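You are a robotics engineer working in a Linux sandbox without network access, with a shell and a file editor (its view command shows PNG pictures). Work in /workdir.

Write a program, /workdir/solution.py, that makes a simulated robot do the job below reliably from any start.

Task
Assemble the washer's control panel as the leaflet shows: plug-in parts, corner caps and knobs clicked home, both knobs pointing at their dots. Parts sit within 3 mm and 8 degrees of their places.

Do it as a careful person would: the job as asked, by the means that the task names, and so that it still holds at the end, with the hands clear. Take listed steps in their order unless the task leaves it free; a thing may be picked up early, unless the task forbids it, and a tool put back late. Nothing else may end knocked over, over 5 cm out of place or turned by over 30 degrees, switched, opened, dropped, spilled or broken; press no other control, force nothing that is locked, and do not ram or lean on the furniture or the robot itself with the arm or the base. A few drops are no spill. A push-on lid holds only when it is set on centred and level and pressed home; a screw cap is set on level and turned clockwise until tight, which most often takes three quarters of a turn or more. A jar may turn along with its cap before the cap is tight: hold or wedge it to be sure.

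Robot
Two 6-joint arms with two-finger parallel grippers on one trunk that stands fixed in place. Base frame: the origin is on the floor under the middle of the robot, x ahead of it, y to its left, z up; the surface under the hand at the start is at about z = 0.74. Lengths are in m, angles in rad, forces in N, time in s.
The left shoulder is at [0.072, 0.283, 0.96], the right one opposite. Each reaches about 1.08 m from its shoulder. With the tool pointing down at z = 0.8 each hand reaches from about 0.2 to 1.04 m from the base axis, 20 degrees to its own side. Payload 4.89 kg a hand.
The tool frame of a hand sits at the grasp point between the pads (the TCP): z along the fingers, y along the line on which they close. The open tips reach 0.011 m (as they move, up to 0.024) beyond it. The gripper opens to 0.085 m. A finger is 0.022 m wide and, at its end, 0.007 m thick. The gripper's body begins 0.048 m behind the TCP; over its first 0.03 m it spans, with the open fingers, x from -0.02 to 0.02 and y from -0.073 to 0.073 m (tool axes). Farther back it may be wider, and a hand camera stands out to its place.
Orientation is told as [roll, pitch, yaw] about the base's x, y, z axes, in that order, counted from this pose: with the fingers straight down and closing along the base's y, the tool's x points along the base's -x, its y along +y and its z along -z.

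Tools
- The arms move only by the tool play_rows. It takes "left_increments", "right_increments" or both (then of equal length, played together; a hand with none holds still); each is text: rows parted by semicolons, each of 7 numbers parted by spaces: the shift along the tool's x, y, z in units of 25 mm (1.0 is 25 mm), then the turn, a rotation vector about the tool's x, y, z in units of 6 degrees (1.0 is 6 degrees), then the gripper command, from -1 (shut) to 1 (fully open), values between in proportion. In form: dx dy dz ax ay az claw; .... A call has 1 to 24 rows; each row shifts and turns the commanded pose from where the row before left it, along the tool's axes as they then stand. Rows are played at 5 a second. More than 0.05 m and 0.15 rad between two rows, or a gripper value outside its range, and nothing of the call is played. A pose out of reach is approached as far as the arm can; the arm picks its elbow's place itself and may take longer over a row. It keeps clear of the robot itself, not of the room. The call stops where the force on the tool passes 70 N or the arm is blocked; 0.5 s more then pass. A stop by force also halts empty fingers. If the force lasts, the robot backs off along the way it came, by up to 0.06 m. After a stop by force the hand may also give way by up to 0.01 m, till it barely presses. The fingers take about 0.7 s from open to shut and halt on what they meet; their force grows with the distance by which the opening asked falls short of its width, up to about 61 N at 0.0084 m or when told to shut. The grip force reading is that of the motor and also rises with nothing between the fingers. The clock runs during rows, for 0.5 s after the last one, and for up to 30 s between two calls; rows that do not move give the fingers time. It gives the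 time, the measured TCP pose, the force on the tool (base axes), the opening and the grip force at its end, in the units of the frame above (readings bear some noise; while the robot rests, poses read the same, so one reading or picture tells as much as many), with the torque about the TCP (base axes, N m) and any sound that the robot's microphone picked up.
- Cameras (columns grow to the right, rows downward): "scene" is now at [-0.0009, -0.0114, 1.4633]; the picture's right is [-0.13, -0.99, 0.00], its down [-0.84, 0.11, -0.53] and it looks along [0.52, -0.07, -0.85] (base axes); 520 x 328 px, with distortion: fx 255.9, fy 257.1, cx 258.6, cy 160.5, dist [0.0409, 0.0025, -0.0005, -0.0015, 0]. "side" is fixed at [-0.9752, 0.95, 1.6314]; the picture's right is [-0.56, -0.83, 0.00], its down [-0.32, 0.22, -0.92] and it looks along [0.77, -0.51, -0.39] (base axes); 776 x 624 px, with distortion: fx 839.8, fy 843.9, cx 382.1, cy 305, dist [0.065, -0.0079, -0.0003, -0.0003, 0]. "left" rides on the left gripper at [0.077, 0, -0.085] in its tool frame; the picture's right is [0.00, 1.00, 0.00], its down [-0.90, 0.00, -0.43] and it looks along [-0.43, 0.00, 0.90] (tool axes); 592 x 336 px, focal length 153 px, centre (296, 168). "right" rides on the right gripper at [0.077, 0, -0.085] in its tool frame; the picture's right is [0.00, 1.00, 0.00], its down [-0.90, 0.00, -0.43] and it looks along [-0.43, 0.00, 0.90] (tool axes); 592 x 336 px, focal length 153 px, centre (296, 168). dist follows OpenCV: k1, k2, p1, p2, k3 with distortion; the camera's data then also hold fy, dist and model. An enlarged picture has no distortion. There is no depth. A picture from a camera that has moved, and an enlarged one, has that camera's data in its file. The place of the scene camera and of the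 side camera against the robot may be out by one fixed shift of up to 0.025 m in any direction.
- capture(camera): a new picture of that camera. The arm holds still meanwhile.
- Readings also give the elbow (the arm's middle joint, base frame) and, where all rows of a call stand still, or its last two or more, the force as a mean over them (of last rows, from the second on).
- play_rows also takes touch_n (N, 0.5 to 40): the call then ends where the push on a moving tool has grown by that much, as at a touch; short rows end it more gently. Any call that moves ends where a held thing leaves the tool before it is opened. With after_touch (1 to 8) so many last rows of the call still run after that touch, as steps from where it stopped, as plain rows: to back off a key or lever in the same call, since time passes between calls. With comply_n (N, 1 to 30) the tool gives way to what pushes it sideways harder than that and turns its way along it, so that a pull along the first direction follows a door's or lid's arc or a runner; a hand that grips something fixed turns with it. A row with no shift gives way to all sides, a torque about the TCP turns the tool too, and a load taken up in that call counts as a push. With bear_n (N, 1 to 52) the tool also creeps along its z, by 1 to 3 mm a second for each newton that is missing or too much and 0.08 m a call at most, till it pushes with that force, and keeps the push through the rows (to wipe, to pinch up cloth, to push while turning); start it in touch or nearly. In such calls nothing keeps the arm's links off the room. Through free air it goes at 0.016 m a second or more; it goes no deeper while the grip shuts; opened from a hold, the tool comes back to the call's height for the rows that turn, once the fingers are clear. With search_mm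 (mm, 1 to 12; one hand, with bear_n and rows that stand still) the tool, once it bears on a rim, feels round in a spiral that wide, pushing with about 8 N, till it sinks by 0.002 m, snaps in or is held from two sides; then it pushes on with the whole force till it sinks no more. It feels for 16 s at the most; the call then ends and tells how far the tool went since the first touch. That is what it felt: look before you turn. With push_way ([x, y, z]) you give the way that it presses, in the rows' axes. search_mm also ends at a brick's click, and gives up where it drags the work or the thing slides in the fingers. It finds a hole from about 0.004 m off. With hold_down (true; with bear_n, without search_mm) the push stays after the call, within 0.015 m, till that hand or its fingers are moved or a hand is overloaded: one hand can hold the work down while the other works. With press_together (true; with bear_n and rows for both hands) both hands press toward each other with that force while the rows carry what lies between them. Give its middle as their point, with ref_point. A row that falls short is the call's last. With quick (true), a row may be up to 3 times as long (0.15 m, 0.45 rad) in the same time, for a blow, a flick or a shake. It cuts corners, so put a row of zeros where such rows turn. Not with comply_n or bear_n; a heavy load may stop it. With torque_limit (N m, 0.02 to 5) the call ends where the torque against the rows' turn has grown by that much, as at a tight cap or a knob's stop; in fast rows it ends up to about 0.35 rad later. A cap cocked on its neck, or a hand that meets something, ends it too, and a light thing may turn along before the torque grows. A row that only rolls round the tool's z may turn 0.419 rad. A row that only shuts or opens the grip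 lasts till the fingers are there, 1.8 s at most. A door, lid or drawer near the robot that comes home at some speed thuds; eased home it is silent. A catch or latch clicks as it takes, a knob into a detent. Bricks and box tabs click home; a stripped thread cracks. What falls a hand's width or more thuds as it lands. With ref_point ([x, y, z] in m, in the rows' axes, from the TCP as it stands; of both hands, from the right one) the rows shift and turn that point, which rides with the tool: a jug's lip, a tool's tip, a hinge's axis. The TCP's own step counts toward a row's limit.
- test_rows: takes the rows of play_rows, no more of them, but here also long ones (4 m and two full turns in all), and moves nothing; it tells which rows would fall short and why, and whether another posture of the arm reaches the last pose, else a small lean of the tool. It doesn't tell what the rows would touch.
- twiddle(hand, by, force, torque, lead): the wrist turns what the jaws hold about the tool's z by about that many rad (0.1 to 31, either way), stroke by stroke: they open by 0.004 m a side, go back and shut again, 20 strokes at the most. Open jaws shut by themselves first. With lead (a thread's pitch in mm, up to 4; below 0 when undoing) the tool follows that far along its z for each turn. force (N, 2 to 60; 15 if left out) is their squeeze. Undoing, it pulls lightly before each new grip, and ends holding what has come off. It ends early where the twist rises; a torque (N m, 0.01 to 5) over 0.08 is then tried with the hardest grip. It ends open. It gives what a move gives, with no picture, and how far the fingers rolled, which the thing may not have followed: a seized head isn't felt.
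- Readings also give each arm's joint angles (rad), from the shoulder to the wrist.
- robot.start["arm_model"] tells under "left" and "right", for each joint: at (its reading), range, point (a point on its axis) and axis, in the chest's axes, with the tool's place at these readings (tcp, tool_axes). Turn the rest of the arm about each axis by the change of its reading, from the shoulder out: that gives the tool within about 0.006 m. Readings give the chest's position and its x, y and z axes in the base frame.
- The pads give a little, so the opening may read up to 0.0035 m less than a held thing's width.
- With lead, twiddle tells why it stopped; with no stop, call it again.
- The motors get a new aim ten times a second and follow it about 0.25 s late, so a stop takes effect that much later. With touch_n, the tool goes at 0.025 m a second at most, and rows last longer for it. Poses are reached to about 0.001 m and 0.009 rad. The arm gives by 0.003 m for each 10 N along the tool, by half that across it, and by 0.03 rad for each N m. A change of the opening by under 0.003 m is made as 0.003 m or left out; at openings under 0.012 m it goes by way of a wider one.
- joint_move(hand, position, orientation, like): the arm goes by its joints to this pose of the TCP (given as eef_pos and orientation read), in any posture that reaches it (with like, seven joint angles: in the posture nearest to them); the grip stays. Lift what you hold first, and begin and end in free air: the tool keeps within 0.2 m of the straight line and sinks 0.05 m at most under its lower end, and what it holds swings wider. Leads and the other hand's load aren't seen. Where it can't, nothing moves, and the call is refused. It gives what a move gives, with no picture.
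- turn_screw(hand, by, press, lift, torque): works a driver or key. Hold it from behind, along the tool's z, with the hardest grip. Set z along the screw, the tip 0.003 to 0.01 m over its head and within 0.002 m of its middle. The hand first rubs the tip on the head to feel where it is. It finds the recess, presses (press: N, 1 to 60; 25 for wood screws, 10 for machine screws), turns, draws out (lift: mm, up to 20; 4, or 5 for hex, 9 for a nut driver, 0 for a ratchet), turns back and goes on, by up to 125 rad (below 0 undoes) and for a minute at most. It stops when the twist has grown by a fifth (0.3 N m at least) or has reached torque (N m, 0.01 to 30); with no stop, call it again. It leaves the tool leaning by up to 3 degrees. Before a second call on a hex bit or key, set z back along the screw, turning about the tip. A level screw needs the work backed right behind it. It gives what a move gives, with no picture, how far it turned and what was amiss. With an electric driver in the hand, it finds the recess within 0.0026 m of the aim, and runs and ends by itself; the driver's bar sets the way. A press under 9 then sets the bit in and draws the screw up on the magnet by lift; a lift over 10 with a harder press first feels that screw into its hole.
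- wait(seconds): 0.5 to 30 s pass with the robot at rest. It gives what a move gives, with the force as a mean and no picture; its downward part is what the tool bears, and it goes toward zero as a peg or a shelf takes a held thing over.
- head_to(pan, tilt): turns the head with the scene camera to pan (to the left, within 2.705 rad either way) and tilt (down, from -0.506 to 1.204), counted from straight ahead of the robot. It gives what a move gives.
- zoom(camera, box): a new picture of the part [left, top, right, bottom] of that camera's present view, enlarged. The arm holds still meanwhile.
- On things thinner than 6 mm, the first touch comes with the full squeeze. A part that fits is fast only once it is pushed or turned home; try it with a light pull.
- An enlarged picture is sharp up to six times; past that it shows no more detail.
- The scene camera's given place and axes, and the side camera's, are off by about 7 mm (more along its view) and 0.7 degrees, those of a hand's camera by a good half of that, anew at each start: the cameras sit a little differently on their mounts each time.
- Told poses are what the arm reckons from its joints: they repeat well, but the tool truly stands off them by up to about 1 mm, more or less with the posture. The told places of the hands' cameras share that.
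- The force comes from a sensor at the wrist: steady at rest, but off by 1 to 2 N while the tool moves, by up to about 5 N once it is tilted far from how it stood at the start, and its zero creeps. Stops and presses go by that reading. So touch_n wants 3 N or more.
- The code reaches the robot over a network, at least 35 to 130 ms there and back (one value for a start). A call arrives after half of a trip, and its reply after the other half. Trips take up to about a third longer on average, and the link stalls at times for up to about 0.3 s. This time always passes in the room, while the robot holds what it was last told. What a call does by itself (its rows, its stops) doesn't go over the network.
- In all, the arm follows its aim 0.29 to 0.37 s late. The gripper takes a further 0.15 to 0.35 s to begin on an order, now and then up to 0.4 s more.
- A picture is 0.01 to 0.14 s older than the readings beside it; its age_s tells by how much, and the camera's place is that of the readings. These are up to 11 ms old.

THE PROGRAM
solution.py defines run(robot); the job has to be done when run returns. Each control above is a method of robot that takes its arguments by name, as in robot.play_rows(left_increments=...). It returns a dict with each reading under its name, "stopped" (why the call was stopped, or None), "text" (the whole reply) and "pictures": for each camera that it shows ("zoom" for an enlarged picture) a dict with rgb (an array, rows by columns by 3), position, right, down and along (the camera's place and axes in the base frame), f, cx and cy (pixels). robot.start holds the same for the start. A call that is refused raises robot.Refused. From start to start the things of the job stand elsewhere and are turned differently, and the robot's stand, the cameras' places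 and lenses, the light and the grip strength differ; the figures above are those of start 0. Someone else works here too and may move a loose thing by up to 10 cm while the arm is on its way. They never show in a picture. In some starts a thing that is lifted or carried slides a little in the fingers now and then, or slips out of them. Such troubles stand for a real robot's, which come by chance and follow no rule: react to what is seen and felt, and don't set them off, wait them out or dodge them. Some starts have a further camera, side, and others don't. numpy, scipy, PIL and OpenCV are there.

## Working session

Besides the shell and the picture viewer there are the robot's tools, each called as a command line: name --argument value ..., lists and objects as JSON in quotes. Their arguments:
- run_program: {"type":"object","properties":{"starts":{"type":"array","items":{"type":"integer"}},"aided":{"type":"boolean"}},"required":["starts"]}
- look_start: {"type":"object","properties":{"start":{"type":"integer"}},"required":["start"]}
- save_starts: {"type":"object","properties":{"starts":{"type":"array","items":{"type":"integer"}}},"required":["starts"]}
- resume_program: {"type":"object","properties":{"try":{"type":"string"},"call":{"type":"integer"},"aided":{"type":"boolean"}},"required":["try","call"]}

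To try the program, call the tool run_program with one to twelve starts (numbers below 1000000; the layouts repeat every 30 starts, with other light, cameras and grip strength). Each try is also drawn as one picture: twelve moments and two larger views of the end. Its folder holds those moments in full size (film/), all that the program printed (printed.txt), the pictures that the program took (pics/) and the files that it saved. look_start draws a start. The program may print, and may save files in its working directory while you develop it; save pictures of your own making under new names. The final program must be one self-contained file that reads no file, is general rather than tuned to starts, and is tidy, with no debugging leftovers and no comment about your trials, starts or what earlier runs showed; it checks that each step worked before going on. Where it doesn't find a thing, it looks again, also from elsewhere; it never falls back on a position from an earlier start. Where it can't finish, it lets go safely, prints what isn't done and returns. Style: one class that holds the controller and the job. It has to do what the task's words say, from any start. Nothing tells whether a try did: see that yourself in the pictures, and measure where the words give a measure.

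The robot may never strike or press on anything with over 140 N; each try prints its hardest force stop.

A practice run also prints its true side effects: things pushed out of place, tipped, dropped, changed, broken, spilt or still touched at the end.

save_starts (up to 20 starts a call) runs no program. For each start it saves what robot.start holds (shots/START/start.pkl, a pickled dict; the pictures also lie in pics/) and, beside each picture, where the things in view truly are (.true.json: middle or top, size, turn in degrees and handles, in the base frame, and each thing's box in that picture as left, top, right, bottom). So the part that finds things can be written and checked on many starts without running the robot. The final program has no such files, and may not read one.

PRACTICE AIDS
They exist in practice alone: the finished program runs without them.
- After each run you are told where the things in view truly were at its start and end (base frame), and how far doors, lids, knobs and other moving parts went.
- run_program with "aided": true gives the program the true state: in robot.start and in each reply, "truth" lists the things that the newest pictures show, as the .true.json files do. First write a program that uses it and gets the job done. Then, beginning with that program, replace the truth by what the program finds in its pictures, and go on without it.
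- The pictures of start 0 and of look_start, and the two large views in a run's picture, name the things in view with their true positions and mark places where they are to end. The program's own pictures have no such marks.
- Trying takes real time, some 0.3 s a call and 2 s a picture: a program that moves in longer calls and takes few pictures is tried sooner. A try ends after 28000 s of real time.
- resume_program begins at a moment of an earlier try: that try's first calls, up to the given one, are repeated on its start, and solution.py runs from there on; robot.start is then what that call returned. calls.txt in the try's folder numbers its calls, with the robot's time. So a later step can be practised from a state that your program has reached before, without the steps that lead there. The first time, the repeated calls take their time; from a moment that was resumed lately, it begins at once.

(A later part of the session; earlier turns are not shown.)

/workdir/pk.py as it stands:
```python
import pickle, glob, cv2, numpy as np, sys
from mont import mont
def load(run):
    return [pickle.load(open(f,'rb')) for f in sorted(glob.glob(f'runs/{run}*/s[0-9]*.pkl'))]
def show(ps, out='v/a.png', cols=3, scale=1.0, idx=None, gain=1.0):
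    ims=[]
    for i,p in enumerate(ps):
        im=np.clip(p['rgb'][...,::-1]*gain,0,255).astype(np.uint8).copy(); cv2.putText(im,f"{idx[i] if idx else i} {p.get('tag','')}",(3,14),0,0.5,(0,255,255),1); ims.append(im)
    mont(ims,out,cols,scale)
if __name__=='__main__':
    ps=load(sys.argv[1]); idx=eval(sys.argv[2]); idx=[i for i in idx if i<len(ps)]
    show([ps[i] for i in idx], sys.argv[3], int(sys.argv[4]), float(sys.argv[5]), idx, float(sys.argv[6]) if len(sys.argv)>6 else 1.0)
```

```bash
cd /workdir && cat src/p4_arm.py src/p5_control.py
```

```text
# ---------------------------------------------------------------- the arms and the room they take

UPPER_ARM, FOREARM, SIDESTEP, WRIST, HAND, LINK_RADIUS = 0.425, 0.392, 0.134, 0.1, 0.242, 0.05
DOWN = np.diag([-1.0, 1.0, -1.0, 1.0])
LENS = np.array([[0, -0.9029, -0.4299, 0.077], [1, 0, 0, 0], [0, -0.4299, 0.9029, -0.085], [0, 0, 0, 1]])
FRAME, FOCAL = np.array([592.0, 336.0]), 152.8
FULL_WIDTH = 0.0852
WIDE_SEARCH = dict(rows=(-0.3, -0.05, 0.2), columns=(-0.55, -0.18, 0.18, 0.55))


def tip_reach(width):
    """How far the fingertips stand beyond the TCP at this opening."""
    return np.sqrt(0.0575 ** 2 - (width / 2 - 0.0057) ** 2) - 0.0329


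def hand_boxes(width):
    """The gripper as boxes in the tool frame: (low corner, high corner) for each."""
    h, t = width / 2 / MM, tip_reach(width) / MM
    finger = np.array([[-11, h, t - 37.5, 11, h + 7.5, t], [-7.5, h + 7.5, t - 37.5, 7.5, h + 13.5, t - 6],
                       [-20, h, t - 60, 20, min(h + 33, 73), t - 35]])
    other = finger[:, [0, 4, 2, 3, 1, 5]] * (1, -1, 1, 1, -1, 1)
    body = [[-21, -73, -90, 21, 73, -42], [-38, -45, -145, 38, 45, -88], [30, -16, -135, 107, 16, -85],
            [-59, -17, -131, -30, 17, -82]]
    return np.vstack([finger, other, body]).reshape(-1, 2, 3) * MM


def lowest(boxes, T):
    """The height of the lowest corner of boxes that ride with T."""
    return T[2, 3] + (boxes * T[2, :3]).min(1).sum(1).min()


def finger_model(width):
    return [block(*box.mean(0)[:2], *box[:, 2], (box[1] - box[0])[:2], "finger") for box in hand_boxes(width)[:6] / MM]


def wrist_of(base, at, way):
    """For a tool at this place that points this way: the wrist's middle, the arm's heading, the way to the first
    wrist joint's side, and the way from that joint out to the wrist's middle."""
    wrist = at - HAND * way
    dx, dy = (wrist - base)[:2]
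    pan = np.arctan2(dy, dx) + np.sign(base[1]) * np.arcsin(min(SIDESTEP / np.hypot(dx, dy), 1.0))
    ahead, left = np.array([np.cos(pan), np.sin(pan), 0.0]), np.array([-np.sin(pan), np.cos(pan), 0.0])
    return wrist, ahead, left * np.sign(base[1]), unit(np.cross(way, left))


def roll_of(base, T):
    """The angle of the last joint."""
    outward = wrist_of(base, T[:3, 3], T[:3, 2])[3]
    return np.arctan2(outward @ T[:3, 1], -outward @ T[:3, 0])


def tool_pose(base, at, way, roll):
    T, outward = pose(at), wrist_of(base, at, way)[3]
    T[:3, :3] = np.c_[-outward, np.cross(outward, way), way]
    return T @ pose(turn=(0, 0, roll))


def links(base, T):
    """The forearm and the wrist as pairs of end points, or None where the arm cannot take this pose."""
    way = T[:3, 2]
    wrist, ahead, side, outward = wrist_of(base, T[:3, 3], way)
    joint = wrist - WRIST * outward
    out, up = (joint - base) @ ahead, (joint - base)[2]
    length = np.hypot(out, up)
    if out < 0.1 or not 0.17 < length < UPPER_ARM + FOREARM - 0.008:
        return None
    if abs(way @ side) > 0.9 or abs(roll_of(base, T)) > 2.98:
        return None
    lift = np.arctan2(up, out) + np.arccos((UPPER_ARM ** 2 + length ** 2 - FOREARM ** 2) / (2 * UPPER_ARM * length))
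    chain = [base + UPPER_ARM * (np.cos(lift) * ahead + np.sin(lift) * UP), joint + SIDESTEP * side, joint, wrist,
             wrist + 0.1 * way]
    return np.array([chain[:-1], chain[1:]]).transpose(1, 0, 2)


def between(base, A, B, stride=0.045):
    """Tool poses from A (left out) to B, close enough for rows; the last joint never passes through its stop."""
    rolls = roll_of(base, A), roll_of(base, B)
    count = max(1, int(np.ceil(np.linalg.norm(B[:3, 3] - A[:3, 3]) / stride)))
    while True:
        poses = [tool_pose(base, A[:3, 3] * (1 - s) + B[:3, 3] * s, unit(A[:3, 2] * (1 - s) + B[:3, 2] * s),
                           rolls[0] * (1 - s) + rolls[1] * s) for s in np.arange(1, count + 1) / count]
        cosine = min(np.trace(P[:3, :3].T @ Q[:3, :3]) / 2 - 0.5 for P, Q in zip([A] + poses, poses))
        turn = np.arccos(min(cosine, 1.0))
        if turn < 0.145 or count > 200:
            return poses
        count = int(count * turn / 0.14) + 1


def room(base, T, boxes, points):
    """The gap that the gripper's boxes and the arm keep to the points; below zero for a clash or out of reach."""
    chain = links(base, T)
    if chain is None or lowest(boxes, T) < TABLE_Z + 2 * MM:
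        return -1.0
    x, y, _ = np.vstack([chain[:, 1], T[:3, 3]]).T
    if (x < 0.12).any() or (y * np.sign(base[1]) < 0.064 - 0.8 * x).any():  # the trunk's and the other arm's ground
        return -1.0
    gap = chain[..., 2].min() - LINK_RADIUS - TABLE_Z
    high = points[points[:, 2] > chain[..., 2].min() - LINK_RADIUS - 0.03]
    if len(high):
        run, to = chain[:, 1] - chain[:, 0], high[:, None] - chain[:, 0]
        along = np.clip((to * run).sum(2) / (run * run).sum(1), 0, 1)
        gap = min(gap, np.linalg.norm(to - along[..., None] * run, axis=2).min() - LINK_RADIUS)
    local = (points - T[:3, 3]) @ T[:3, :3]
    local = local[((local > boxes[:, 0].min(0) - 0.03) & (local < boxes[:, 1].max(0) + 0.03)).all(1)][:, None]
    if len(local):
        outside = np.maximum(boxes[:, 0] - local, local - boxes[:, 1])
        gap = min(gap, (np.linalg.norm(np.maximum(outside, 0), axis=2) + np.minimum(outside.max(2), 0)).min())
    return min(gap, 0.03)


def grasps(part, T):
    """Ways to take a part that rests at T: plumb, leaning, or at a slant that lets the hand tip it a quarter turn
    towards upright. Each has the tool's pose, the width between the fingers and how the part is turned afterwards."""
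    level = T[:3, 0] if abs(T[2, 0]) < 0.5 else T[:3, 2]
    spot = shift(*middle_of(part, T)[:2], TABLE_Z) @ spin("z", np.degrees(np.arctan2(level[1], level[0])))
    drum = part.round and abs(T[2, 2]) > 0.5
    found = []
    for heading in range(0, 360, 30 if drum else 90):
        F = spot @ spin("z", heading)
        length, width, height = part.size if drum else np.abs(F[:3, :3].T @ T[:3, :3]).round() @ part.size
        if width > 0.06 or (part.round and abs(F[:3, 1] @ T[:3, 2]) > 0.5):
            continue
        ways = [("plumb", 0, 0), ("leaning", 30, 0), ("leaning", 30, 180)]
        if T[2, 2] < -0.5 or F[:3, 0] @ T[:3, 2] > 0.5:
            ways += [("tipping", 55, 0), ("tipping", 48, 0), ("tipping", 35, 180)]
        for style, slant, roll in ways:
            floor, back = 0.011 * np.sin(np.radians(slant)) + 3 * MM, 0.011 * np.cos(np.radians(slant)) + 3 * MM
            tip, after = shift(z=max(floor, height - part.bite)), T
            if style == "tipping":
                tip = shift(max(back - length / 2, -3 * MM), 0, max(floor, height / 2 - 3 * MM))
                after = F @ spin("y", -90) @ inverse(F) @ T
            tool = F @ tip @ spin("y", slant) @ DOWN @ spin("z", roll) @ shift(z=-tip_reach(width))
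            found.append(Bag(style=style, tool=tool, width=width, after=after))
    return found


class PanelAssembler:
    """Assembles the control panel, by the hand cameras and the wrist's force."""

    def __init__(self, robot):
        self.robot, self.now = robot, robot.start
        chest = np.array(self.now["chest position"])
        self.base = {hand: chest + self.now["arm_model"][hand]["point"][0] for hand in ("left", "right")}
        self.aim = {hand: self.tool(hand) for hand in self.base}
        self.opening = {hand: FULL_WIDTH for hand in self.base}
        self.mount = {hand: np.eye(4) for hand in self.base}
        self.offsets = {hand: [] for hand in self.base}  # of the cameras' told places against the arms' readings
        self.cruise = TABLE_Z + 0.27  # the height that all of a travelling hand stays above
        self.board = self.leaflet = self.fascia = self.load = self.active = None
        self.seated, self.loose, self.shunned, self.clicked = [], [], [], False

    # ------------------------------------------------------------ moving

    def tool(self, hand):
        T = pose(self.now[hand + "_eef_pos"])
        T[:3, :3] = Rotation.from_euler("xyz", self.now[hand + "_orientation"]).as_matrix()
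        return T @ DOWN

    def play(self, hand, poses, **options):
        """Lead the tool through the poses; gives why it stopped early, or None."""
        claw = 2 * self.opening[hand] / FULL_WIDTH - 1
        for first in range(0, len(poses), 24):
            rows = []
            for T in poses[first:first + 24]:
                step, self.aim[hand] = inverse(self.aim[hand]) @ T, T
                row = (*step[:3, 3] / 0.025, *turn_of(step) / np.radians(6), claw)
                rows.append(" ".join(f"{value:.6f}" for value in row))
            self.now = self.robot.play_rows(**{hand + "_increments": ";".join(rows)}, **options)
            self.clicked |= "snap" in self.now.get("heard", "")
            if self.now.get('heard') or self.now['stopped']: log('    ~', self.now.get('heard'), (self.now['stopped'] or '').replace('the force on the tool changed by as much as was asked; the commanded pose now lies on the row\'s line, as far along as the tool got', 'TOUCH'))  #dev
            if self.now["stopped"]:
                self.aim[hand] = self.tool(hand)
                return self.now["stopped"]
        return None

    def move(self, hand, *stations):
        """Go through free air from station to station, and make sure of the last one."""
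        for _ in range(3):
            legs = zip((self.aim[hand], *stations), stations)
            poses = [T for A, B in legs for T in between(self.base[hand], A, B)]
            stopped = self.play(hand, poses + poses[-1:])
            there, stations = self.tool(hand), stations[-1:]
            miss, twist = np.abs(there - poses[-1])[:3, 3].max(), np.linalg.norm(turn_of(inverse(there) @ poses[-1]))
            if not stopped and miss < 1.5 * MM and twist < 0.015:
                return
            self.aim[hand] = there
            if stopped or miss > 0.02:
                break
        if stopped or miss > 3 * MM or twist > 0.04:
            raise RuntimeError(f"the {hand} arm did not get there ({stopped or 'it fell short'})")

    def trim(self, hand, T, goal):
        """Step what rides with the tool from T to the goal, by the arm's smallest steps; says whether it was there."""
        steps = np.repeat([MM, np.radians(0.5)], 3)
        error = np.r_[goal[:3, 3] - T[:3, 3], turn_of(goal @ inverse(T))] / steps
        count = np.where(np.abs(error) < (0.58, 0.58, 1.5, 1.0, 1.0, 0.8), 0.0, error.round())
        if count.any():
            poses = between(self.base[hand], self.aim[hand], nudged(self.aim[hand], count * steps))
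            if self.play(hand, poses + poses[-1:]):
                raise RuntimeError(f"the {hand} arm was stopped ({self.now['stopped']})")
        return not count.any()

    def lower(self, hand, depth, force=4.0, stride=4 * MM):
        """Sink straight down by this much at most, until the push has grown by force; says whether it has."""
        start, count = self.aim[hand], int(np.ceil(depth / stride))
        stopped = self.play(hand, [shift(z=-depth * (i + 1) / count) @ start for i in range(count)], touch_n=force)
        if stopped:
            self.aim[hand] = shift(z=self.tool(hand)[2, 3] - start[2, 3]) @ start
        return bool(stopped)

    def outfit(self, hand):
        """The boxes of a gripper and of what it holds."""
        if not self.load or self.load.hand != hand:
            return hand_boxes(self.opening[hand])
        corners = apply(self.load.held, self.load.kind.cloud)
        return np.vstack([hand_boxes(self.load.width), [[corners.min(0), corners.max(0)]]])

    def route(self, hand, start, goal):
        """Stations that lead up, across and down to the goal clear of everything, or None."""
        base, boxes, points = self.base[hand], self.outfit(hand), self.obstacles()
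        for height in self.cruise + np.array([0.0, 0.04, 0.1, 0.17, 0.24]):
            A, B = (shift(z=max(0.0, height - lowest(boxes, T))) @ T for T in (start, goal))
            straight = between(base, A, B)
            for bend in (0.0, -0.1, 0.1, -0.2):
                M = shift(bend) @ straight[len(straight) // 2]
                path = between(base, A, M) + between(base, M, B) if bend else straight
                if all(lowest(boxes, T) > self.cruise - 0.01 and room(base, T, boxes, points) > 0.01 for T in path):
                    return [A, M, B, goal] if bend else [A, B, goal]
        return None

    def travel(self, hand, goal):
        self.park("left" if hand == "right" else "right")
        self.active = hand
        stations = self.route(hand, self.aim[hand], goal)
        if not stations:
            raise RuntimeError(f"the {hand} arm has no clear way")
        self.move(hand, *stations)

    def park(self, hand):
        base = self.base[hand]
        rest = tool_pose(base, np.array([0.36, base[1] * 1.55, TABLE_Z + 0.33]), -UP, 0.0)
        if np.linalg.norm(self.aim[hand][:3, 3] - rest[:3, 3]) > 0.02:
            self.move(hand, *self.route(hand, self.aim[hand], rest) or [rest])

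    def grip(self, hand, width):
        self.opening[hand] = min(width, FULL_WIDTH)
        self.play(hand, [self.aim[hand]] * 2)
        return self.now[hand + "_grip_width"]

    # ------------------------------------------------------------ looking

    def look(self, hand, point=None, radius=0.02):
        """An enlarged picture round a point or, without one, of all that the fingers leave free."""
        box = np.array([127.0, 0.0, 465.0, 192.0])
        if point is not None:
            x, y, depth = apply(inverse(self.tool(hand) @ LENS @ self.mount[hand]), point)
            half = FRAME / 2 * np.clip(2 * FOCAL * radius / depth / FRAME[1], 1 / 6, 0.9)
            middle = np.clip(FRAME / 2 + FOCAL * np.array([x, y]) / depth, half, FRAME - half)
            box = np.r_[middle - half, middle + half]
        shot = self.robot.zoom(camera=hand, box=[float(edge) for edge in box])["pictures"]["zoom"]
        told, rgb = pose(shot["position"]), shot["rgb"].astype(np.float32)
        told[:3, :3] = Rotation.from_matrix(np.c_[shot["right"], shot["down"], shot["along"]]).as_matrix()
        self.offsets[hand].append((told @ inverse(LENS) - self.tool(hand))[:3, 3])
        told = shift(*-np.mean(self.offsets[hand], axis=0)) @ told
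        tool = told @ inverse(LENS)
        return Bag(camera=told @ self.mount[hand], tool=tool, f=shot["f"], size=np.array(rgb.shape[1::-1]),
                   centre=np.array([shot["cx"], shot["cy"]]) - 0.5, rgb=rgb, smooth=cv2.GaussianBlur(rgb, (0, 0), 0.8),
                   fingers=(finger_model(self.now[hand + "_grip_width"]), tool))

    def stand_over(self, hand, point, distance, headings, angles=(10, 25), lean=0):
        """Bring the camera to where it sees the point from this far; of the headings the first that will do."""
        base, boxes, points = self.base[hand], self.outfit(hand), self.obstacles()
        for heading in headings:
            for angle in np.radians(angles):
                sight = LENS[:3, 3] + distance * np.array([-np.sin(angle), 0, np.cos(angle)])
                T = shift(*point) @ spin("z", heading) @ spin("y", lean) @ DOWN @ shift(*-sight)
                if room(base, T, boxes, points) > 0.015 and self.route(hand, self.aim[hand], T):
                    self.travel(hand, T)
                    return True
        return False

    def scene(self):
        """The models of the things whose poses are known."""
        placed = [(BOARD, self.board), (LEAFLET, self.leaflet), (FASCIA, self.fascia)]
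        placed += [(done.kind, self.board @ done.seat) for done in self.seated]
        return [(thing, T) for thing, T in placed if T is not None]

    def models(self):
        return [(thing.model, T) for thing, T in self.scene()]

    def obstacles(self):
        points = [np.zeros((1, 3))] + [apply(T, thing.cloud) for thing, T in self.scene()]
        if self.leaflet is not None:
            points.append(BACKDROP + (self.leaflet[0, 3] + 0.22, 0, TABLE_Z))
        return np.vstack(points + [blob.cloud for blob in self.loose])

    def hands_for(self, place):
        """Both hands, the one better placed for it first."""
        def strain(hand):
            away = np.linalg.norm((place - self.base[hand])[:2])
            return away + 10 * max(0.34 - away, 0.0) - 0.1 * (hand == self.active)
        return sorted(self.base, key=strain)

    def overlook(self, place, height=0.42):
        """Bring a camera over the place, looking away from the robot as that shows no glare; gives its hand."""
        for lean, headings in ((0, (0, -30, 30)), (25, (0, -30, 30)), (0, (-60, 60, -100, 100)), (25, (-60, 60))):
            for hand in self.hands_for(place):
                if self.stand_over(hand, place, height, headings, (12, 24, 33), lean):
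                    return hand
        return None

    def find_board(self):
        for x, y in ((0.52, 0.0), (0.78, 0.0), (0.35, 0.0), (0.55, -0.3), (0.55, 0.3)):
            hand = self.overlook(np.array([x, y, TABLE_Z]), 0.45)
            found = hand and find_plate(self.look(hand), BOARD, "pcb")
            if found and found.share > 0.4:
                self.board = found.pose
                return
        raise RuntimeError("the control board was not found")

    def find_leaflet(self):
        for beyond, aside in ((0.15, 0.0), (0.22, -0.15), (0.22, 0.15)):
            place = self.board[:3, 3] + (beyond, aside, 0)
            hand = self.overlook(place, 0.47)
            found = hand and find_leaflet(self.look(hand), place + (0.05, 0, 0))
            if found and found.share > 0.55 and found.count > 45:
                self.leaflet, self.cruise = found.pose, TABLE_Z + 0.08
                return
        self.cruise = TABLE_Z + 0.08

    def calibrate(self, hand):
        """Learn how the camera sits on its mount, from views of the board from all sides."""
        sightings = []
        for heading, lean in ((-150, 0), (-75, 0), (0, -20), (75, 0), (150, 0)):
            if self.stand_over(hand, self.board[:3, 3], 0.26, (heading, heading + 20, heading - 20), lean=lean):
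                view = self.look(hand)
                guess = sweep(view, BOARD.model, [self.board @ spin("z", a) for a in (-2, 0, 2)], radius=0.02)[0][1]
                found = fit([view], BOARD.model, guess, leeway=(0.01,) * 3 + (0.02,) * 3, reaches=(6, 4, 3))
                if found.share > 0.35:
                    sightings.append((view, found.pose))
        if len(sightings) < 3:
            raise RuntimeError(f"the {hand} camera did not see the board well")
        for scale in (20.0, 1.5, 1.0):
            sets = [match(outline(view, BOARD.model, T), T, 3) for view, T in sightings]

            def residuals(x):
                board, change = nudged(self.board, x[:6]), pose(x[6:9], x[9:])
                return np.concatenate([misses(edges, board, edges.view.camera @ change) for edges in sets])

            x = solve(residuals, np.concatenate([edges.weight for edges in sets]), FLAT + (0.01,) * 6, scale)
            self.board, change = nudged(self.board, x[:6]), pose(x[6:9], x[9:])
            self.mount[hand] = self.mount[hand] @ change
            for view, _ in sightings:
                view.camera = view.camera @ change
            sightings = [(view, self.board) for view, _ in sightings]

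    def scan(self, hand):
        """Bring what is known of the loose things up to date, as far as the camera sees from here."""
        view = self.look(hand)
        if self.fascia is None and not any(done.kind is FASCIA for done in self.seated):
            found = find_plate(view, FASCIA, "navy")
            self.fascia = found.pose if found.share > 0.55 else None
        seen, in_view = blobs(view, [view.fingers, *self.models()])
        self.loose = seen + [old for old in self.loose if not in_view(old.place)
                             and all(np.linalg.norm(old.place - new.place) > 0.015 for new in seen)]

    def survey(self, rows=(-0.2, 0.08), columns=(-0.37, 0.0, 0.37)):
        order = 1 if self.active == "right" else -1
        for index, aside in enumerate(columns[::order]):
            for beyond in rows[::(-1) ** index]:
                hand = self.overlook(self.board[:3, 3] + (beyond, aside, 0))
                if hand:
                    self.scan(hand)
```

```bash
cd /workdir && cat src/p6_job.py; cat dev/hooks.py dev/r3.py
```

```text
    # ------------------------------------------------------------ finding a part

    def likeliest(self, part, refuted):
        """The blob that is most like the part."""
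        def doubt(blob):
            return unlikeness(blob, part) + 3 * sum(np.linalg.norm(blob.place - place) < 0.015 for place in refuted)
        twins = [other for other in KINDS if (other.size == part.size).all()]
        best = min((blob for blob in self.loose if min(twins, key=lambda twin: unlikeness(blob, twin)) is part),
                   key=doubt, default=None)
        return best if best and doubt(best) < 4.5 else None

    def find_fascia(self):
        for searches in ({}, WIDE_SEARCH, None):
            hand = self.fascia is not None and self.overlook(self.fascia[:3, 3], 0.34)
            self.fascia = None
            if hand:
                self.scan(hand)
            if self.fascia is not None:
                T, self.fascia = self.fascia, None
                return T
            if searches is not None:
                self.survey(**searches)
        raise RuntimeError("it was not found")

    def find(self, part):
        """The pose in which a part of this kind rests on the table, seen from close by."""
        if part is FASCIA:
            return self.find_fascia()
        refuted = []
        for searches in ({}, WIDE_SEARCH, None):
            for _ in range(4):
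                expected = self.likeliest(part, refuted)
                hand = expected and self.overlook(expected.place, 0.22)
                if not hand:
                    break
                self.scan(hand)
                blob = self.likeliest(part, refuted)
                if blob and np.linalg.norm(blob.place - expected.place) < 0.04:
                    T = self.examine(hand, part, blob.place)
                    if T is not None:
                        self.loose = [other for other in self.loose if other is not blob]
                        return T
                    refuted.append(blob.place)
            if searches is not None:
                self.survey(**searches)
        raise RuntimeError("it was not found")

    def examine(self, hand, part, place):
        """How the part rests at this place; None if what is there does not look like it."""
        views = [self.look(hand, place, 0.02 + part.size.max() / 2)]
        fits = postures(views[0], part, place, self.models())
        log('examine', part.name, views[0].n, [(round(float(f.share), 2), np.round(f.pose[:3, 2], 1).tolist()) for f in fits[:4]])
        fits = [found for found in fits if found.share > max(0.4, 0.7 * fits[0].share)]
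        for found in fits:
            if not part.marks:
                return found.pose
            if found.pose[2, 2] < -0.5:
                continue
            view = next((view for view in views if faces(view, part, found.pose)), None)
            heading = np.degrees(np.arctan2(*-found.pose[1::-1, 2]))
            if not view and self.stand_over(hand, middle_of(part, found.pose), 0.2, heading + np.array([0, 25, -25]),
                                            angles=(33,)):
                view = self.look(hand, middle_of(part, found.pose), 0.02 + part.size.max() / 2)
                views.append(view)
            if not view:
                return found.pose
            if view:
                again = settle(view, part, found.pose, self.models())
                log('  mark', view.n, round(float(again.share), 2), round(float(marked(view, part, again.pose)), 3))
                if again.share > 0.35 and marked(view, part, again.pose) > 0.08:
                    return again.pose
        return next((found.pose for found in fits[:2] if found.pose[2, 2] < -0.5), None)

    # ------------------------------------------------------------ planning

    def ease(self, hand, tool, width, points):
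        """How well a hand can stand at this pose with this opening; below zero if it cannot."""
        near = points[np.linalg.norm(points - tool[:3, 3], axis=1) < 0.6]
        gap = room(self.base[hand], tool, hand_boxes(width), near)
        if gap < 1.5 * MM:
            return -1.0
        return min(gap, 7 * MM) + (3 - abs(roll_of(self.base[hand], tool))) * 0.2 * MM

    def transfer(self, part, T, style, goals):
        """The easiest way to take the part from T to one of the goals, which are given for each grasp; or None."""
        best, points = None, self.obstacles()
        for rank, hand in enumerate(self.hands_for(T[:3, 3])):
            for grasp in grasps(part, T):
                held = inverse(grasp.tool) @ T
                first = self.ease(hand, grasp.tool, grasp.width + 0.014, points) if grasp.style == style else -1.0
                for goal, cost in goals(grasp) if first > 0 else ():
                    cost += rank * 2 * MM + grasp.width / 50
                    if best and first + min(first, 7.6 * MM) - cost <= best.score:
                        continue
                    last = self.ease(hand, goal @ inverse(held), grasp.width + 0.007, points)
                    score = min(first, last) + (first + last) / 2 - cost
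                    if last > 0 and (not best or score > best.score):
                        best = Bag(hand=hand, kind=part, start=T, held=held, width=grasp.width, goal=goal, score=score,
                                   seat=None)
        return best

    def free_spots(self, near, seat):
        """Clear places on the table, from which an arm can also reach the seat; the nearest first."""
        known = [apply(T, thing.cloud) for thing, T in self.scene() if thing is not LEAFLET] + [near]
        known += [blob.place for blob in self.loose
                  if any(unlikeness(blob, part) < 1.6 for part in KINDS if part.paint not in ("black", "grey"))]
        hull = cv2.convexHull(np.float32(np.vstack(known)[:, :2]))
        line = np.arange(-0.5, 0.5, 0.02)
        spots = np.array([near[:2] + (x, y) for x in line for y in line])
        spots = spots[[cv2.pointPolygonTest(hull, tuple(spot), True) > -0.01 for spot in spots]]
        clear = cKDTree(self.obstacles()[:, :2]).query(spots)[0]
        chosen = []
        for i in np.argsort(np.linalg.norm(spots - near[:2], axis=1) - 6 * np.minimum(clear, 0.07)):
            reach = [np.linalg.norm([spots[i], seat[:2]] - base[:2], axis=1) for base in self.base.values()]
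            if clear[i] > 0.04 and any(0.36 < spot < 0.82 and far < 0.895 for spot, far in reach) and all(
                    np.linalg.norm(spots[i] - spot) > 0.05 for spot in chosen):
                chosen.append(spots[i])
        return chosen[:12]

    def plan(self, part, T, seat):
        """The next move of a part: into its seat if it stands upright, else a quarter turn on the table, and where
        neither can be done from where it is, to a better place."""
        target, upright = self.board @ seat, T[2, 2] > 0.5
        move = upright and self.transfer(part, T, "plumb", lambda grasp: [(target @ turn, 0.0) for turn in part.turns])
        if move:
            move.seat = inverse(self.board) @ move.goal
            return move
        spots, points = self.free_spots(middle_of(part, T), target[:3, 3]), self.obstacles()

        def on_table(grasp):
            return [(resting(part, spin("z", heading) @ grasp.after, spot), rank * 0.3 * MM)
                    for rank, spot in enumerate(spots) for heading in range(0, 360, 30)]

        def handy(goal):
            return np.linalg.norm((goal - T)[:3]) > 0.03 and any(
                grasp.style == ("plumb" if upright else "tipping")
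                and self.ease(hand, grasp.tool, grasp.width + 0.014, points) > 6 * MM
                for grasp in grasps(part, goal) for hand in self.base)

        move = self.transfer(part, T, "tipping", on_table)
        goals = [] if move else [(goal, cost) for goal, cost in on_table(Bag(after=T)) if handy(goal)]
        for style in ("plumb", "leaning"):
            move = move or self.transfer(part, T, style, lambda grasp: goals)
        if not move:
            raise RuntimeError("no arm can take it from where it is")
        return move

    # ------------------------------------------------------------ handling

    def pick(self, move):
        """Take the part, after a last look from just above it."""
        hand, part = move.hand, move.kind
        self.opening[hand] = move.width + 0.014
        above = shift(z=0.035)
        self.travel(hand, above @ move.start @ inverse(move.held))
        view = self.look(hand, middle_of(part, move.start), 0.012 + part.radius)
        found = settle(view, part, move.start, self.models())
        log('pick', view.n, round(float(found.share), 2), found.count, show(inverse(move.start) @ found.pose))
        if found.share < 0.35:
            raise RuntimeError("it is no longer where it was")
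        self.move(hand, above @ found.pose @ inverse(move.held))
        self.trim(hand, self.tool(hand) @ move.held, above @ found.pose)
        if self.lower(hand, 0.035):
            raise RuntimeError("the fingers met something on their way down")
        move.held = inverse(self.tool(hand)) @ found.pose
        move.held[1, 3] -= middle_of(part, move.held)[1]
        width = self.grip(hand, 0.0)
        log('gripped', width, self.now[hand + '_grasp_force'], self.now[hand + '_contact_force'])
        if not -2 * MM < width - move.width < 1.5 * MM:
            raise RuntimeError("the fingers did not close on it")
        self.load = move
        if move.seat is not None:
            self.sight_load(self.look(hand, middle_of(part, found.pose), part.radius + 0.008), touching=True)

    def let_go(self, by=0.007):
        hand, self.load, width = self.load.hand, None, self.load.width
        self.grip(hand, width + by)

    def put_down(self):
        move = self.load
        self.travel(move.hand, shift(z=0.02) @ move.goal @ inverse(move.held))
        touched = self.lower(move.hand, 0.024, 3.0)
        log('put', touched, show(inverse(move.goal) @ self.tool(move.hand) @ move.held), self.now[move.hand + '_grip_width'], self.now[move.hand + '_contact_force'])
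        if not touched:
            raise RuntimeError("it did not meet the table")
        self.let_go(0.01)
        self.move(move.hand, shift(z=0.04) @ self.aim[move.hand])
        place = middle_of(move.kind, move.goal)
        self.loose.append(Bag(place=place, cloud=apply(move.goal, move.kind.cloud), tone=tones(PAINT[move.kind.paint]),
                              area=usual_area(move.kind)))

    def sight_board(self, view):
        """Measure the board afresh."""
        others = [(done.kind.model, self.board @ done.seat) for done in self.seated]
        others += [(self.load.kind.model, view.tool @ self.load.held)] if self.load else []
        found = fit([view], BOARD.model, self.board, others, FLAT, (8, 4, 3))
        if found.share < 0.45:
            guess = sweep(view, BOARD.model, [self.board @ spin("z", a) for a in range(-4, 5)], others, 0.012)[0][1]
            found = max(found, fit([view], BOARD.model, guess, others, FLAT, (8, 4, 3)), key=lambda found: found.share)
        log('board', view.n, round(float(found.share), 2), found.count, show(inverse(self.board) @ found.pose))
        if found.share < 0.3:
            raise RuntimeError("the board is no longer where it was")
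        self.board = found.pose

    def sight_load(self, view, touching=False):
        """Measure how the part sits in the fingers. One picture cannot tell a shift across the hand from one along it:
        a touch settles its height, and in the air it is taken to slide downwards."""
        move, part = self.load, self.load.kind
        leeway = (0.003 * touching, 0.001, 0.004 * (not touching), 0.005, 0.02, 0.03 * (len(part.turns) < 12))
        found = fit([view], part.model, view.tool @ move.held, self.models(), leeway, (14, 8, 4, 3), view.tool[:3, :3])
        free = fit([view], part.model, found.pose, self.models(), (0.004, 0.001, 0.004, *leeway[3:]), (8, 4, 3), view.tool[:3, :3])  #dev
        log('load', view.n, round(float(found.share), 2), found.count, show(pose((inverse(view.tool) @ found.pose - move.held)[:3, 3], turn_of(inverse(view.tool) @ found.pose @ inverse(move.held)))), 'free %.2f' % free.share, np.round((inverse(view.tool) @ (free.pose - found.pose))[:3, 3] * 1000, 1))
        move.held = inverse(view.tool) @ found.pose

    def over_seat(self, height=0.0):
        return shift(z=height) @ self.board @ self.load.seat

    def height(self):
        """How far the held part is above its seat."""
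        return (self.tool(self.load.hand) @ self.load.held - self.over_seat())[2, 3]

    def sight_both(self, touching=False):
        """Measure the held part and the board in one picture; gives the part's pose."""
        move = self.load
        view = self.look(move.hand, self.over_seat(self.height() / 2)[:3, 3], move.kind.radius + 0.02)
        self.sight_load(view, touching)
        if move.kind is not FASCIA:
            self.sight_board(view)
        log('off', show(inverse(self.over_seat()) @ view.tool @ move.held))
        return view.tool @ move.held

    def push(self, force, stride=2 * MM):
        """Press the part down; says whether it has gone home."""
        hand = self.load.hand
        self.lower(hand, max(self.height(), 0.0) + 0.005 + force * 0.6 * MM, force, stride)
        log('  push', force, show(inverse(self.over_seat()) @ self.tool(hand) @ self.load.held), self.now[hand + '_contact_force'], self.now[hand + '_grip_width'])
        return self.clicked or (self.load.kind is FASCIA and self.height() < 1.5 * MM)

    def press_home(self):
        """Line the part up by sight and press it; where it stands on a rim, look again or feel for the opening."""
        move = self.load
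        hand, part, hover = move.hand, move.kind, move.kind.mouth + 0.005
        self.clicked = False
        for last in (False, False, True):
            self.move(hand, self.over_seat(hover) @ inverse(move.held))
            for _ in range(4):
                if self.trim(hand, self.sight_both(), self.over_seat(hover)):
                    break
            home, first = self.push(4), self.height()
            if home or self.push(12) or self.push(20):
                return True
            if self.height() < max(first - 0.5 * MM, part.mouth - 2.5 * MM):
                break
            if self.height() > part.mouth + 0.008:
                return False
            move.held = shift(z=self.height() - part.mouth) @ move.held
            miss = np.linalg.norm((self.sight_both(touching=True) - self.over_seat())[:2, 3])
            if last or miss < 1.2 * MM:
                self.play(hand, [self.aim[hand]] * 2, bear_n=12, search_mm=3)
                log('  search', [l for l in self.now['text'].split('\n') if l.startswith('the ')], self.now[hand + '_contact_force'], show(inverse(self.over_seat()) @ self.tool(hand) @ move.held))
                break
        return self.clicked or self.push(30) or self.push(40, 4 * MM)

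    def insert(self):
        """Bring the part over its seat and press it home."""
        move = self.load
        hand, part = move.hand, move.kind
        high = max(self.cruise - self.over_seat()[2, 3], part.mouth + 0.02)
        aside = 1.7 * max(self.outfit(hand)[-1, 1, 0] - 0.016, 0.0)
        self.travel(hand, self.over_seat(high) @ inverse(move.held) @ shift(-aside))
        self.sight_load(self.look(hand, middle_of(part, self.tool(hand) @ move.held), part.radius + 0.008))
        self.sight_board(self.look(hand, self.over_seat()[:3, 3], max(part.radius, 0.07)))
        if aside:
            self.move(hand, self.over_seat(high) @ inverse(move.held))
        if not self.press_home():
            raise RuntimeError("it would not go home")
        self.let_go()
        self.move(hand, shift(z=0.04) @ self.aim[hand])
        self.seated.append(Bag(kind=part, seat=move.seat))
        view = self.look(hand, (self.board @ move.seat)[:3, 3], part.radius + 0.025)
        self.sight_board(view)
        found = fit([view], part.model, self.board @ move.seat, self.models()[:-1], (0.001, 0.001, 0.005, 0.02, 0.02, 0.05))
        log('seen', view.n, found.share, show(inverse(self.board @ move.seat) @ found.pose))


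# ---- development hooks (never part of the final program)
import pickle, sys, time, traceback
_look = PanelAssembler.look
_count = [0]
_calls = [0]
_job = [None]
class _Counting:
    def __init__(self, robot): self._r = robot
    def __getattr__(self, name):
        f = getattr(self._r, name)
        if name in ('start', 'Refused'): return f
        def call(*a, **k):
            _calls[0] += 1
            r = f(*a, **k)
            j = _job[0]
            if name == 'play_rows' and j is not None:
                hand = 'left' if 'left_increments' in k else 'right'
                with open('motion.txt', 'a') as o:
                    A = j.aim[hand] @ DOWN
                    print(_calls[0], r['clock'], hand, *np.round(A[:3, 3], 5), *np.round(Rotation.from_matrix(A[:3, :3]).as_euler('xyz'), 4), *r[hand + '_eef_pos'], *r[hand + '_orientation'],
                          *r[hand + '_contact_force'], r[hand + '_grip_width'], int(bool(r['stopped'])), file=o)
            return r
        return call
def _named(x):
    if isinstance(x, Bag) and 'kind' in vars(x): return Bag(**{**vars(x), 'kind': x.kind.name})
    if isinstance(x, list): return [_named(y) for y in x]
    return x
def _unnamed(x):
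    if isinstance(x, Bag) and 'kind' in vars(x): return Bag(**{**vars(x), 'kind': next(k for k in KINDS if k.name == x.kind)})
    if isinstance(x, list): return [_unnamed(y) for y in x]
    return x
def restore(robot, folder, n):
    """The job as it stood at view n of an earlier try."""
    job = PanelAssembler.__new__(PanelAssembler)
    d = pickle.load(open('/workdir/runs/%s/v%03d.pkl' % (folder, n), 'rb'))
    vars(job).update({k: _unnamed(v) for k, v in d['state'].items()})
    job.robot = _Counting(robot); _job[0] = job; _calls[0] = d['call']; _count[0] = n + 1
    return job
def _saving_look(self, hand, *a, **k):
    view = _look(self, hand, *a, **k)
    view.n = _count[0]
    caller = '/'.join(f.name for f in traceback.extract_stack()[-4:-1])
    state = {k: _named(v) for k, v in vars(self).items() if k != 'robot'}
    state['now'] = {k: v for k, v in self.now.items() if k != 'pictures'}
    pickle.dump(dict(rgb=view.rgb.astype(np.uint8), camera=view.camera, tool=view.tool, f=view.f, centre=view.centre, hand=hand,
                     width=self.now[hand + '_grip_width'], tag=caller, board=self.board, leaflet=self.leaflet, clock=self.now['clock'],
                     load=self.load and (self.load.kind.name, self.load.held), seated=[(p.kind.name, p.seat) for p in self.seated],
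                     state=state, call=_calls[0]),
                open('v%03d.pkl' % _count[0], 'wb'))
    _count[0] += 1
    return view
PanelAssembler.look = _saving_look
def show(T):
    return '%s %s' % (np.round(T[:3, 3] * 1000, 1), np.round(np.degrees(turn_of(T)), 1))
_init = PanelAssembler.__init__
def _init2(self, robot):
    _job[0] = self; _init(self, _Counting(robot))
PanelAssembler.__init__ = _init2
def log(*a):
    with open('log.txt', 'a') as f: print('%6.1f c%d' % (_job[0].now['clock'], _calls[0]), *a, file=f)
ONLY = None
def run(robot):
    job = PanelAssembler(robot)
    job.find_board(); job.find_leaflet()
    for hand in ('right', 'left'):
        job.calibrate(hand); log(hand, 'board', show(job.board), 'mount', show(job.mount[hand]))
    job.survey()
    log('fascia', show(job.fascia), 'leaflet', show(job.leaflet))
    work(job)
def work(job):
    for part in KINDS:
        for seat in part.seats:
            if any(np.abs(d.seat - seat)[:3, 3].max() < 1e-4 for d in job.seated): continue
            for attempt in range(4):
                move = None
                try:
                    T = job.find(part)
                    t = time.time(); move = job.plan(part, T, seat)
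                    log('PLAN', part.name, move.hand, show(T), '->', show(move.goal), 'score %.1f' % (move.score * 1000), 'w', move.width, 'cpu %.1f' % (time.time() - t))
                    job.pick(move)
                    if move.seat is None: job.put_down()
                    else: job.insert(); break
                except RuntimeError as e:
                    log('TROUBLE', e); print(part.name, e)
                    hand = job.active
                    if job.load and job.now[hand + '_grip_width'] > 0.005: return
                    job.load = None
                    if job.opening[hand] == 0: job.grip(hand, move.width + 0.01)
                    place = job.tool(hand)[:3, 3] * (1, 1, 0) + TABLE_Z * UP
                    job.move(hand, shift(z=0.05) @ job.aim[hand])
                    job.scan(job.overlook(place))
    job.park(job.active)
```

```bash
cd /workdir; cat dv.py; cat lg.sh; ls runs | tail -20
```

```text
# offline helpers
import sys, pickle, glob
exec(open('/workdir/src/p1_shapes.py').read())
import os
if os.path.exists('/workdir/src/p2_models.py'): exec(open('/workdir/src/p2_models.py').read())
exec(open('/workdir/src/p3_vision.py').read())
exec(open('/workdir/src/p4_arm.py').read())
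from pk import load, show
from mont import mont
def mkview(p, mount=np.zeros(6), gain=1.0):
    C=np.eye(4); C[:3,:3]=Rotation.from_matrix(np.array([p['right'],p['down'],p['along']]).T).as_matrix(); C[:3,3]=p['position']
    rgb=p['rgb'].astype(np.float32)*np.float32(gain)
    return Bag(fingers=([],np.eye(4)),tool=C@inverse(LENS),told=C,camera=C@pose(mount[:3],mount[3:6]),f=p['f'],centre=np.array([p['cx'],p['cy']])-0.5,rgb=rgb,smooth=cv2.GaussianBlur(rgb,(0,0),0.8),size=np.array(rgb.shape[1::-1]))
def draw(view, items, k=2, gain=1.3):
    im=cv2.resize(np.clip(view.rgb[...,::-1]*gain,0,255).astype(np.uint8),None,fx=k,fy=k,interpolation=cv2.INTER_CUBIC)
    for model,T,others in items:
        e=outline(view,model,T,others,4.0)
        if not len(e.points): continue
        match(e,T,3); ok=(np.abs(misses(e,T))<1.3)&(e.weight>0.5)
        for p,o in zip(project(view,apply(T,e.points)),ok):
            cv2.circle(im,tuple(np.int32(((p+0.5)*k-0.5)*16)),14,(0,255,0) if o else (255,0,255),-1,cv2.LINE_AA,4)
    return im
def views(run, start=None):
    out=[]
    for f in sorted(glob.glob(f'/workdir/runs/{run}_start{start if start is not None else "*"}/v[0-9]*.pkl')):
        d=pickle.load(open(f,'rb')); rgb=d.pop('rgb').astype(np.float32)
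        out.append(Bag(**d,rgb=rgb,smooth=cv2.GaussianBlur(rgb,(0,0),0.8),size=np.array(rgb.shape[1::-1]),fingers=(finger_model(d['width']),d['tool']),n=int(f[-7:-4]),file=f))
    return out
def bgr(v,gain=1.0,text=None):
    im=np.clip(v.rgb[...,::-1]*gain,0,255).astype(np.uint8).copy()
    cv2.putText(im,text or f"{v.n} {v.hand[0]} {v.tag[-30:]}",(3,14),0,0.5,(0,255,255),1); return im
KIND={k.name:k for k in KINDS}
def showT(T): return '%s %s' % (np.round(T[:3, 3] * 1000, 1), np.round(np.degrees(turn_of(T)), 1))
def load_job(run, start, n):
    """A job object (without a robot) as it stood at view n."""
    g = {}
    exec(open('/workdir/solution.py').read(), g)
    g['log'] = lambda *a: print(*a)
    class R: Refused = Exception
    job = g['restore'](R(), f'{run}_start{start}', n)
    return g, job
#!/bin/bash
# lg.sh run start [from-pattern]: compact log
f=runs/$1_start$2/log.txt
sed -n "/${3:-.}/,\$p" $f | grep -v -e 'None.*TOUCH' -e ' put ' -e gripped | sed -e 's/  */ /g' -e 's/\[ /[/g' -e 's/ \]/]/g' -e 's/stopped in row [0-9]* ([a-z]* hand)://' | cut -c1-${W:-170}
004_start0
005_start0
006_start0
007_start0
008_start0
008_start11
008_start16
008_start21
008_start23
008_start24
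009_start0
010_start0
011_start0
012_start0
012_start11
013_start11
014_start11
014_start16
015_start16
015_start21
```

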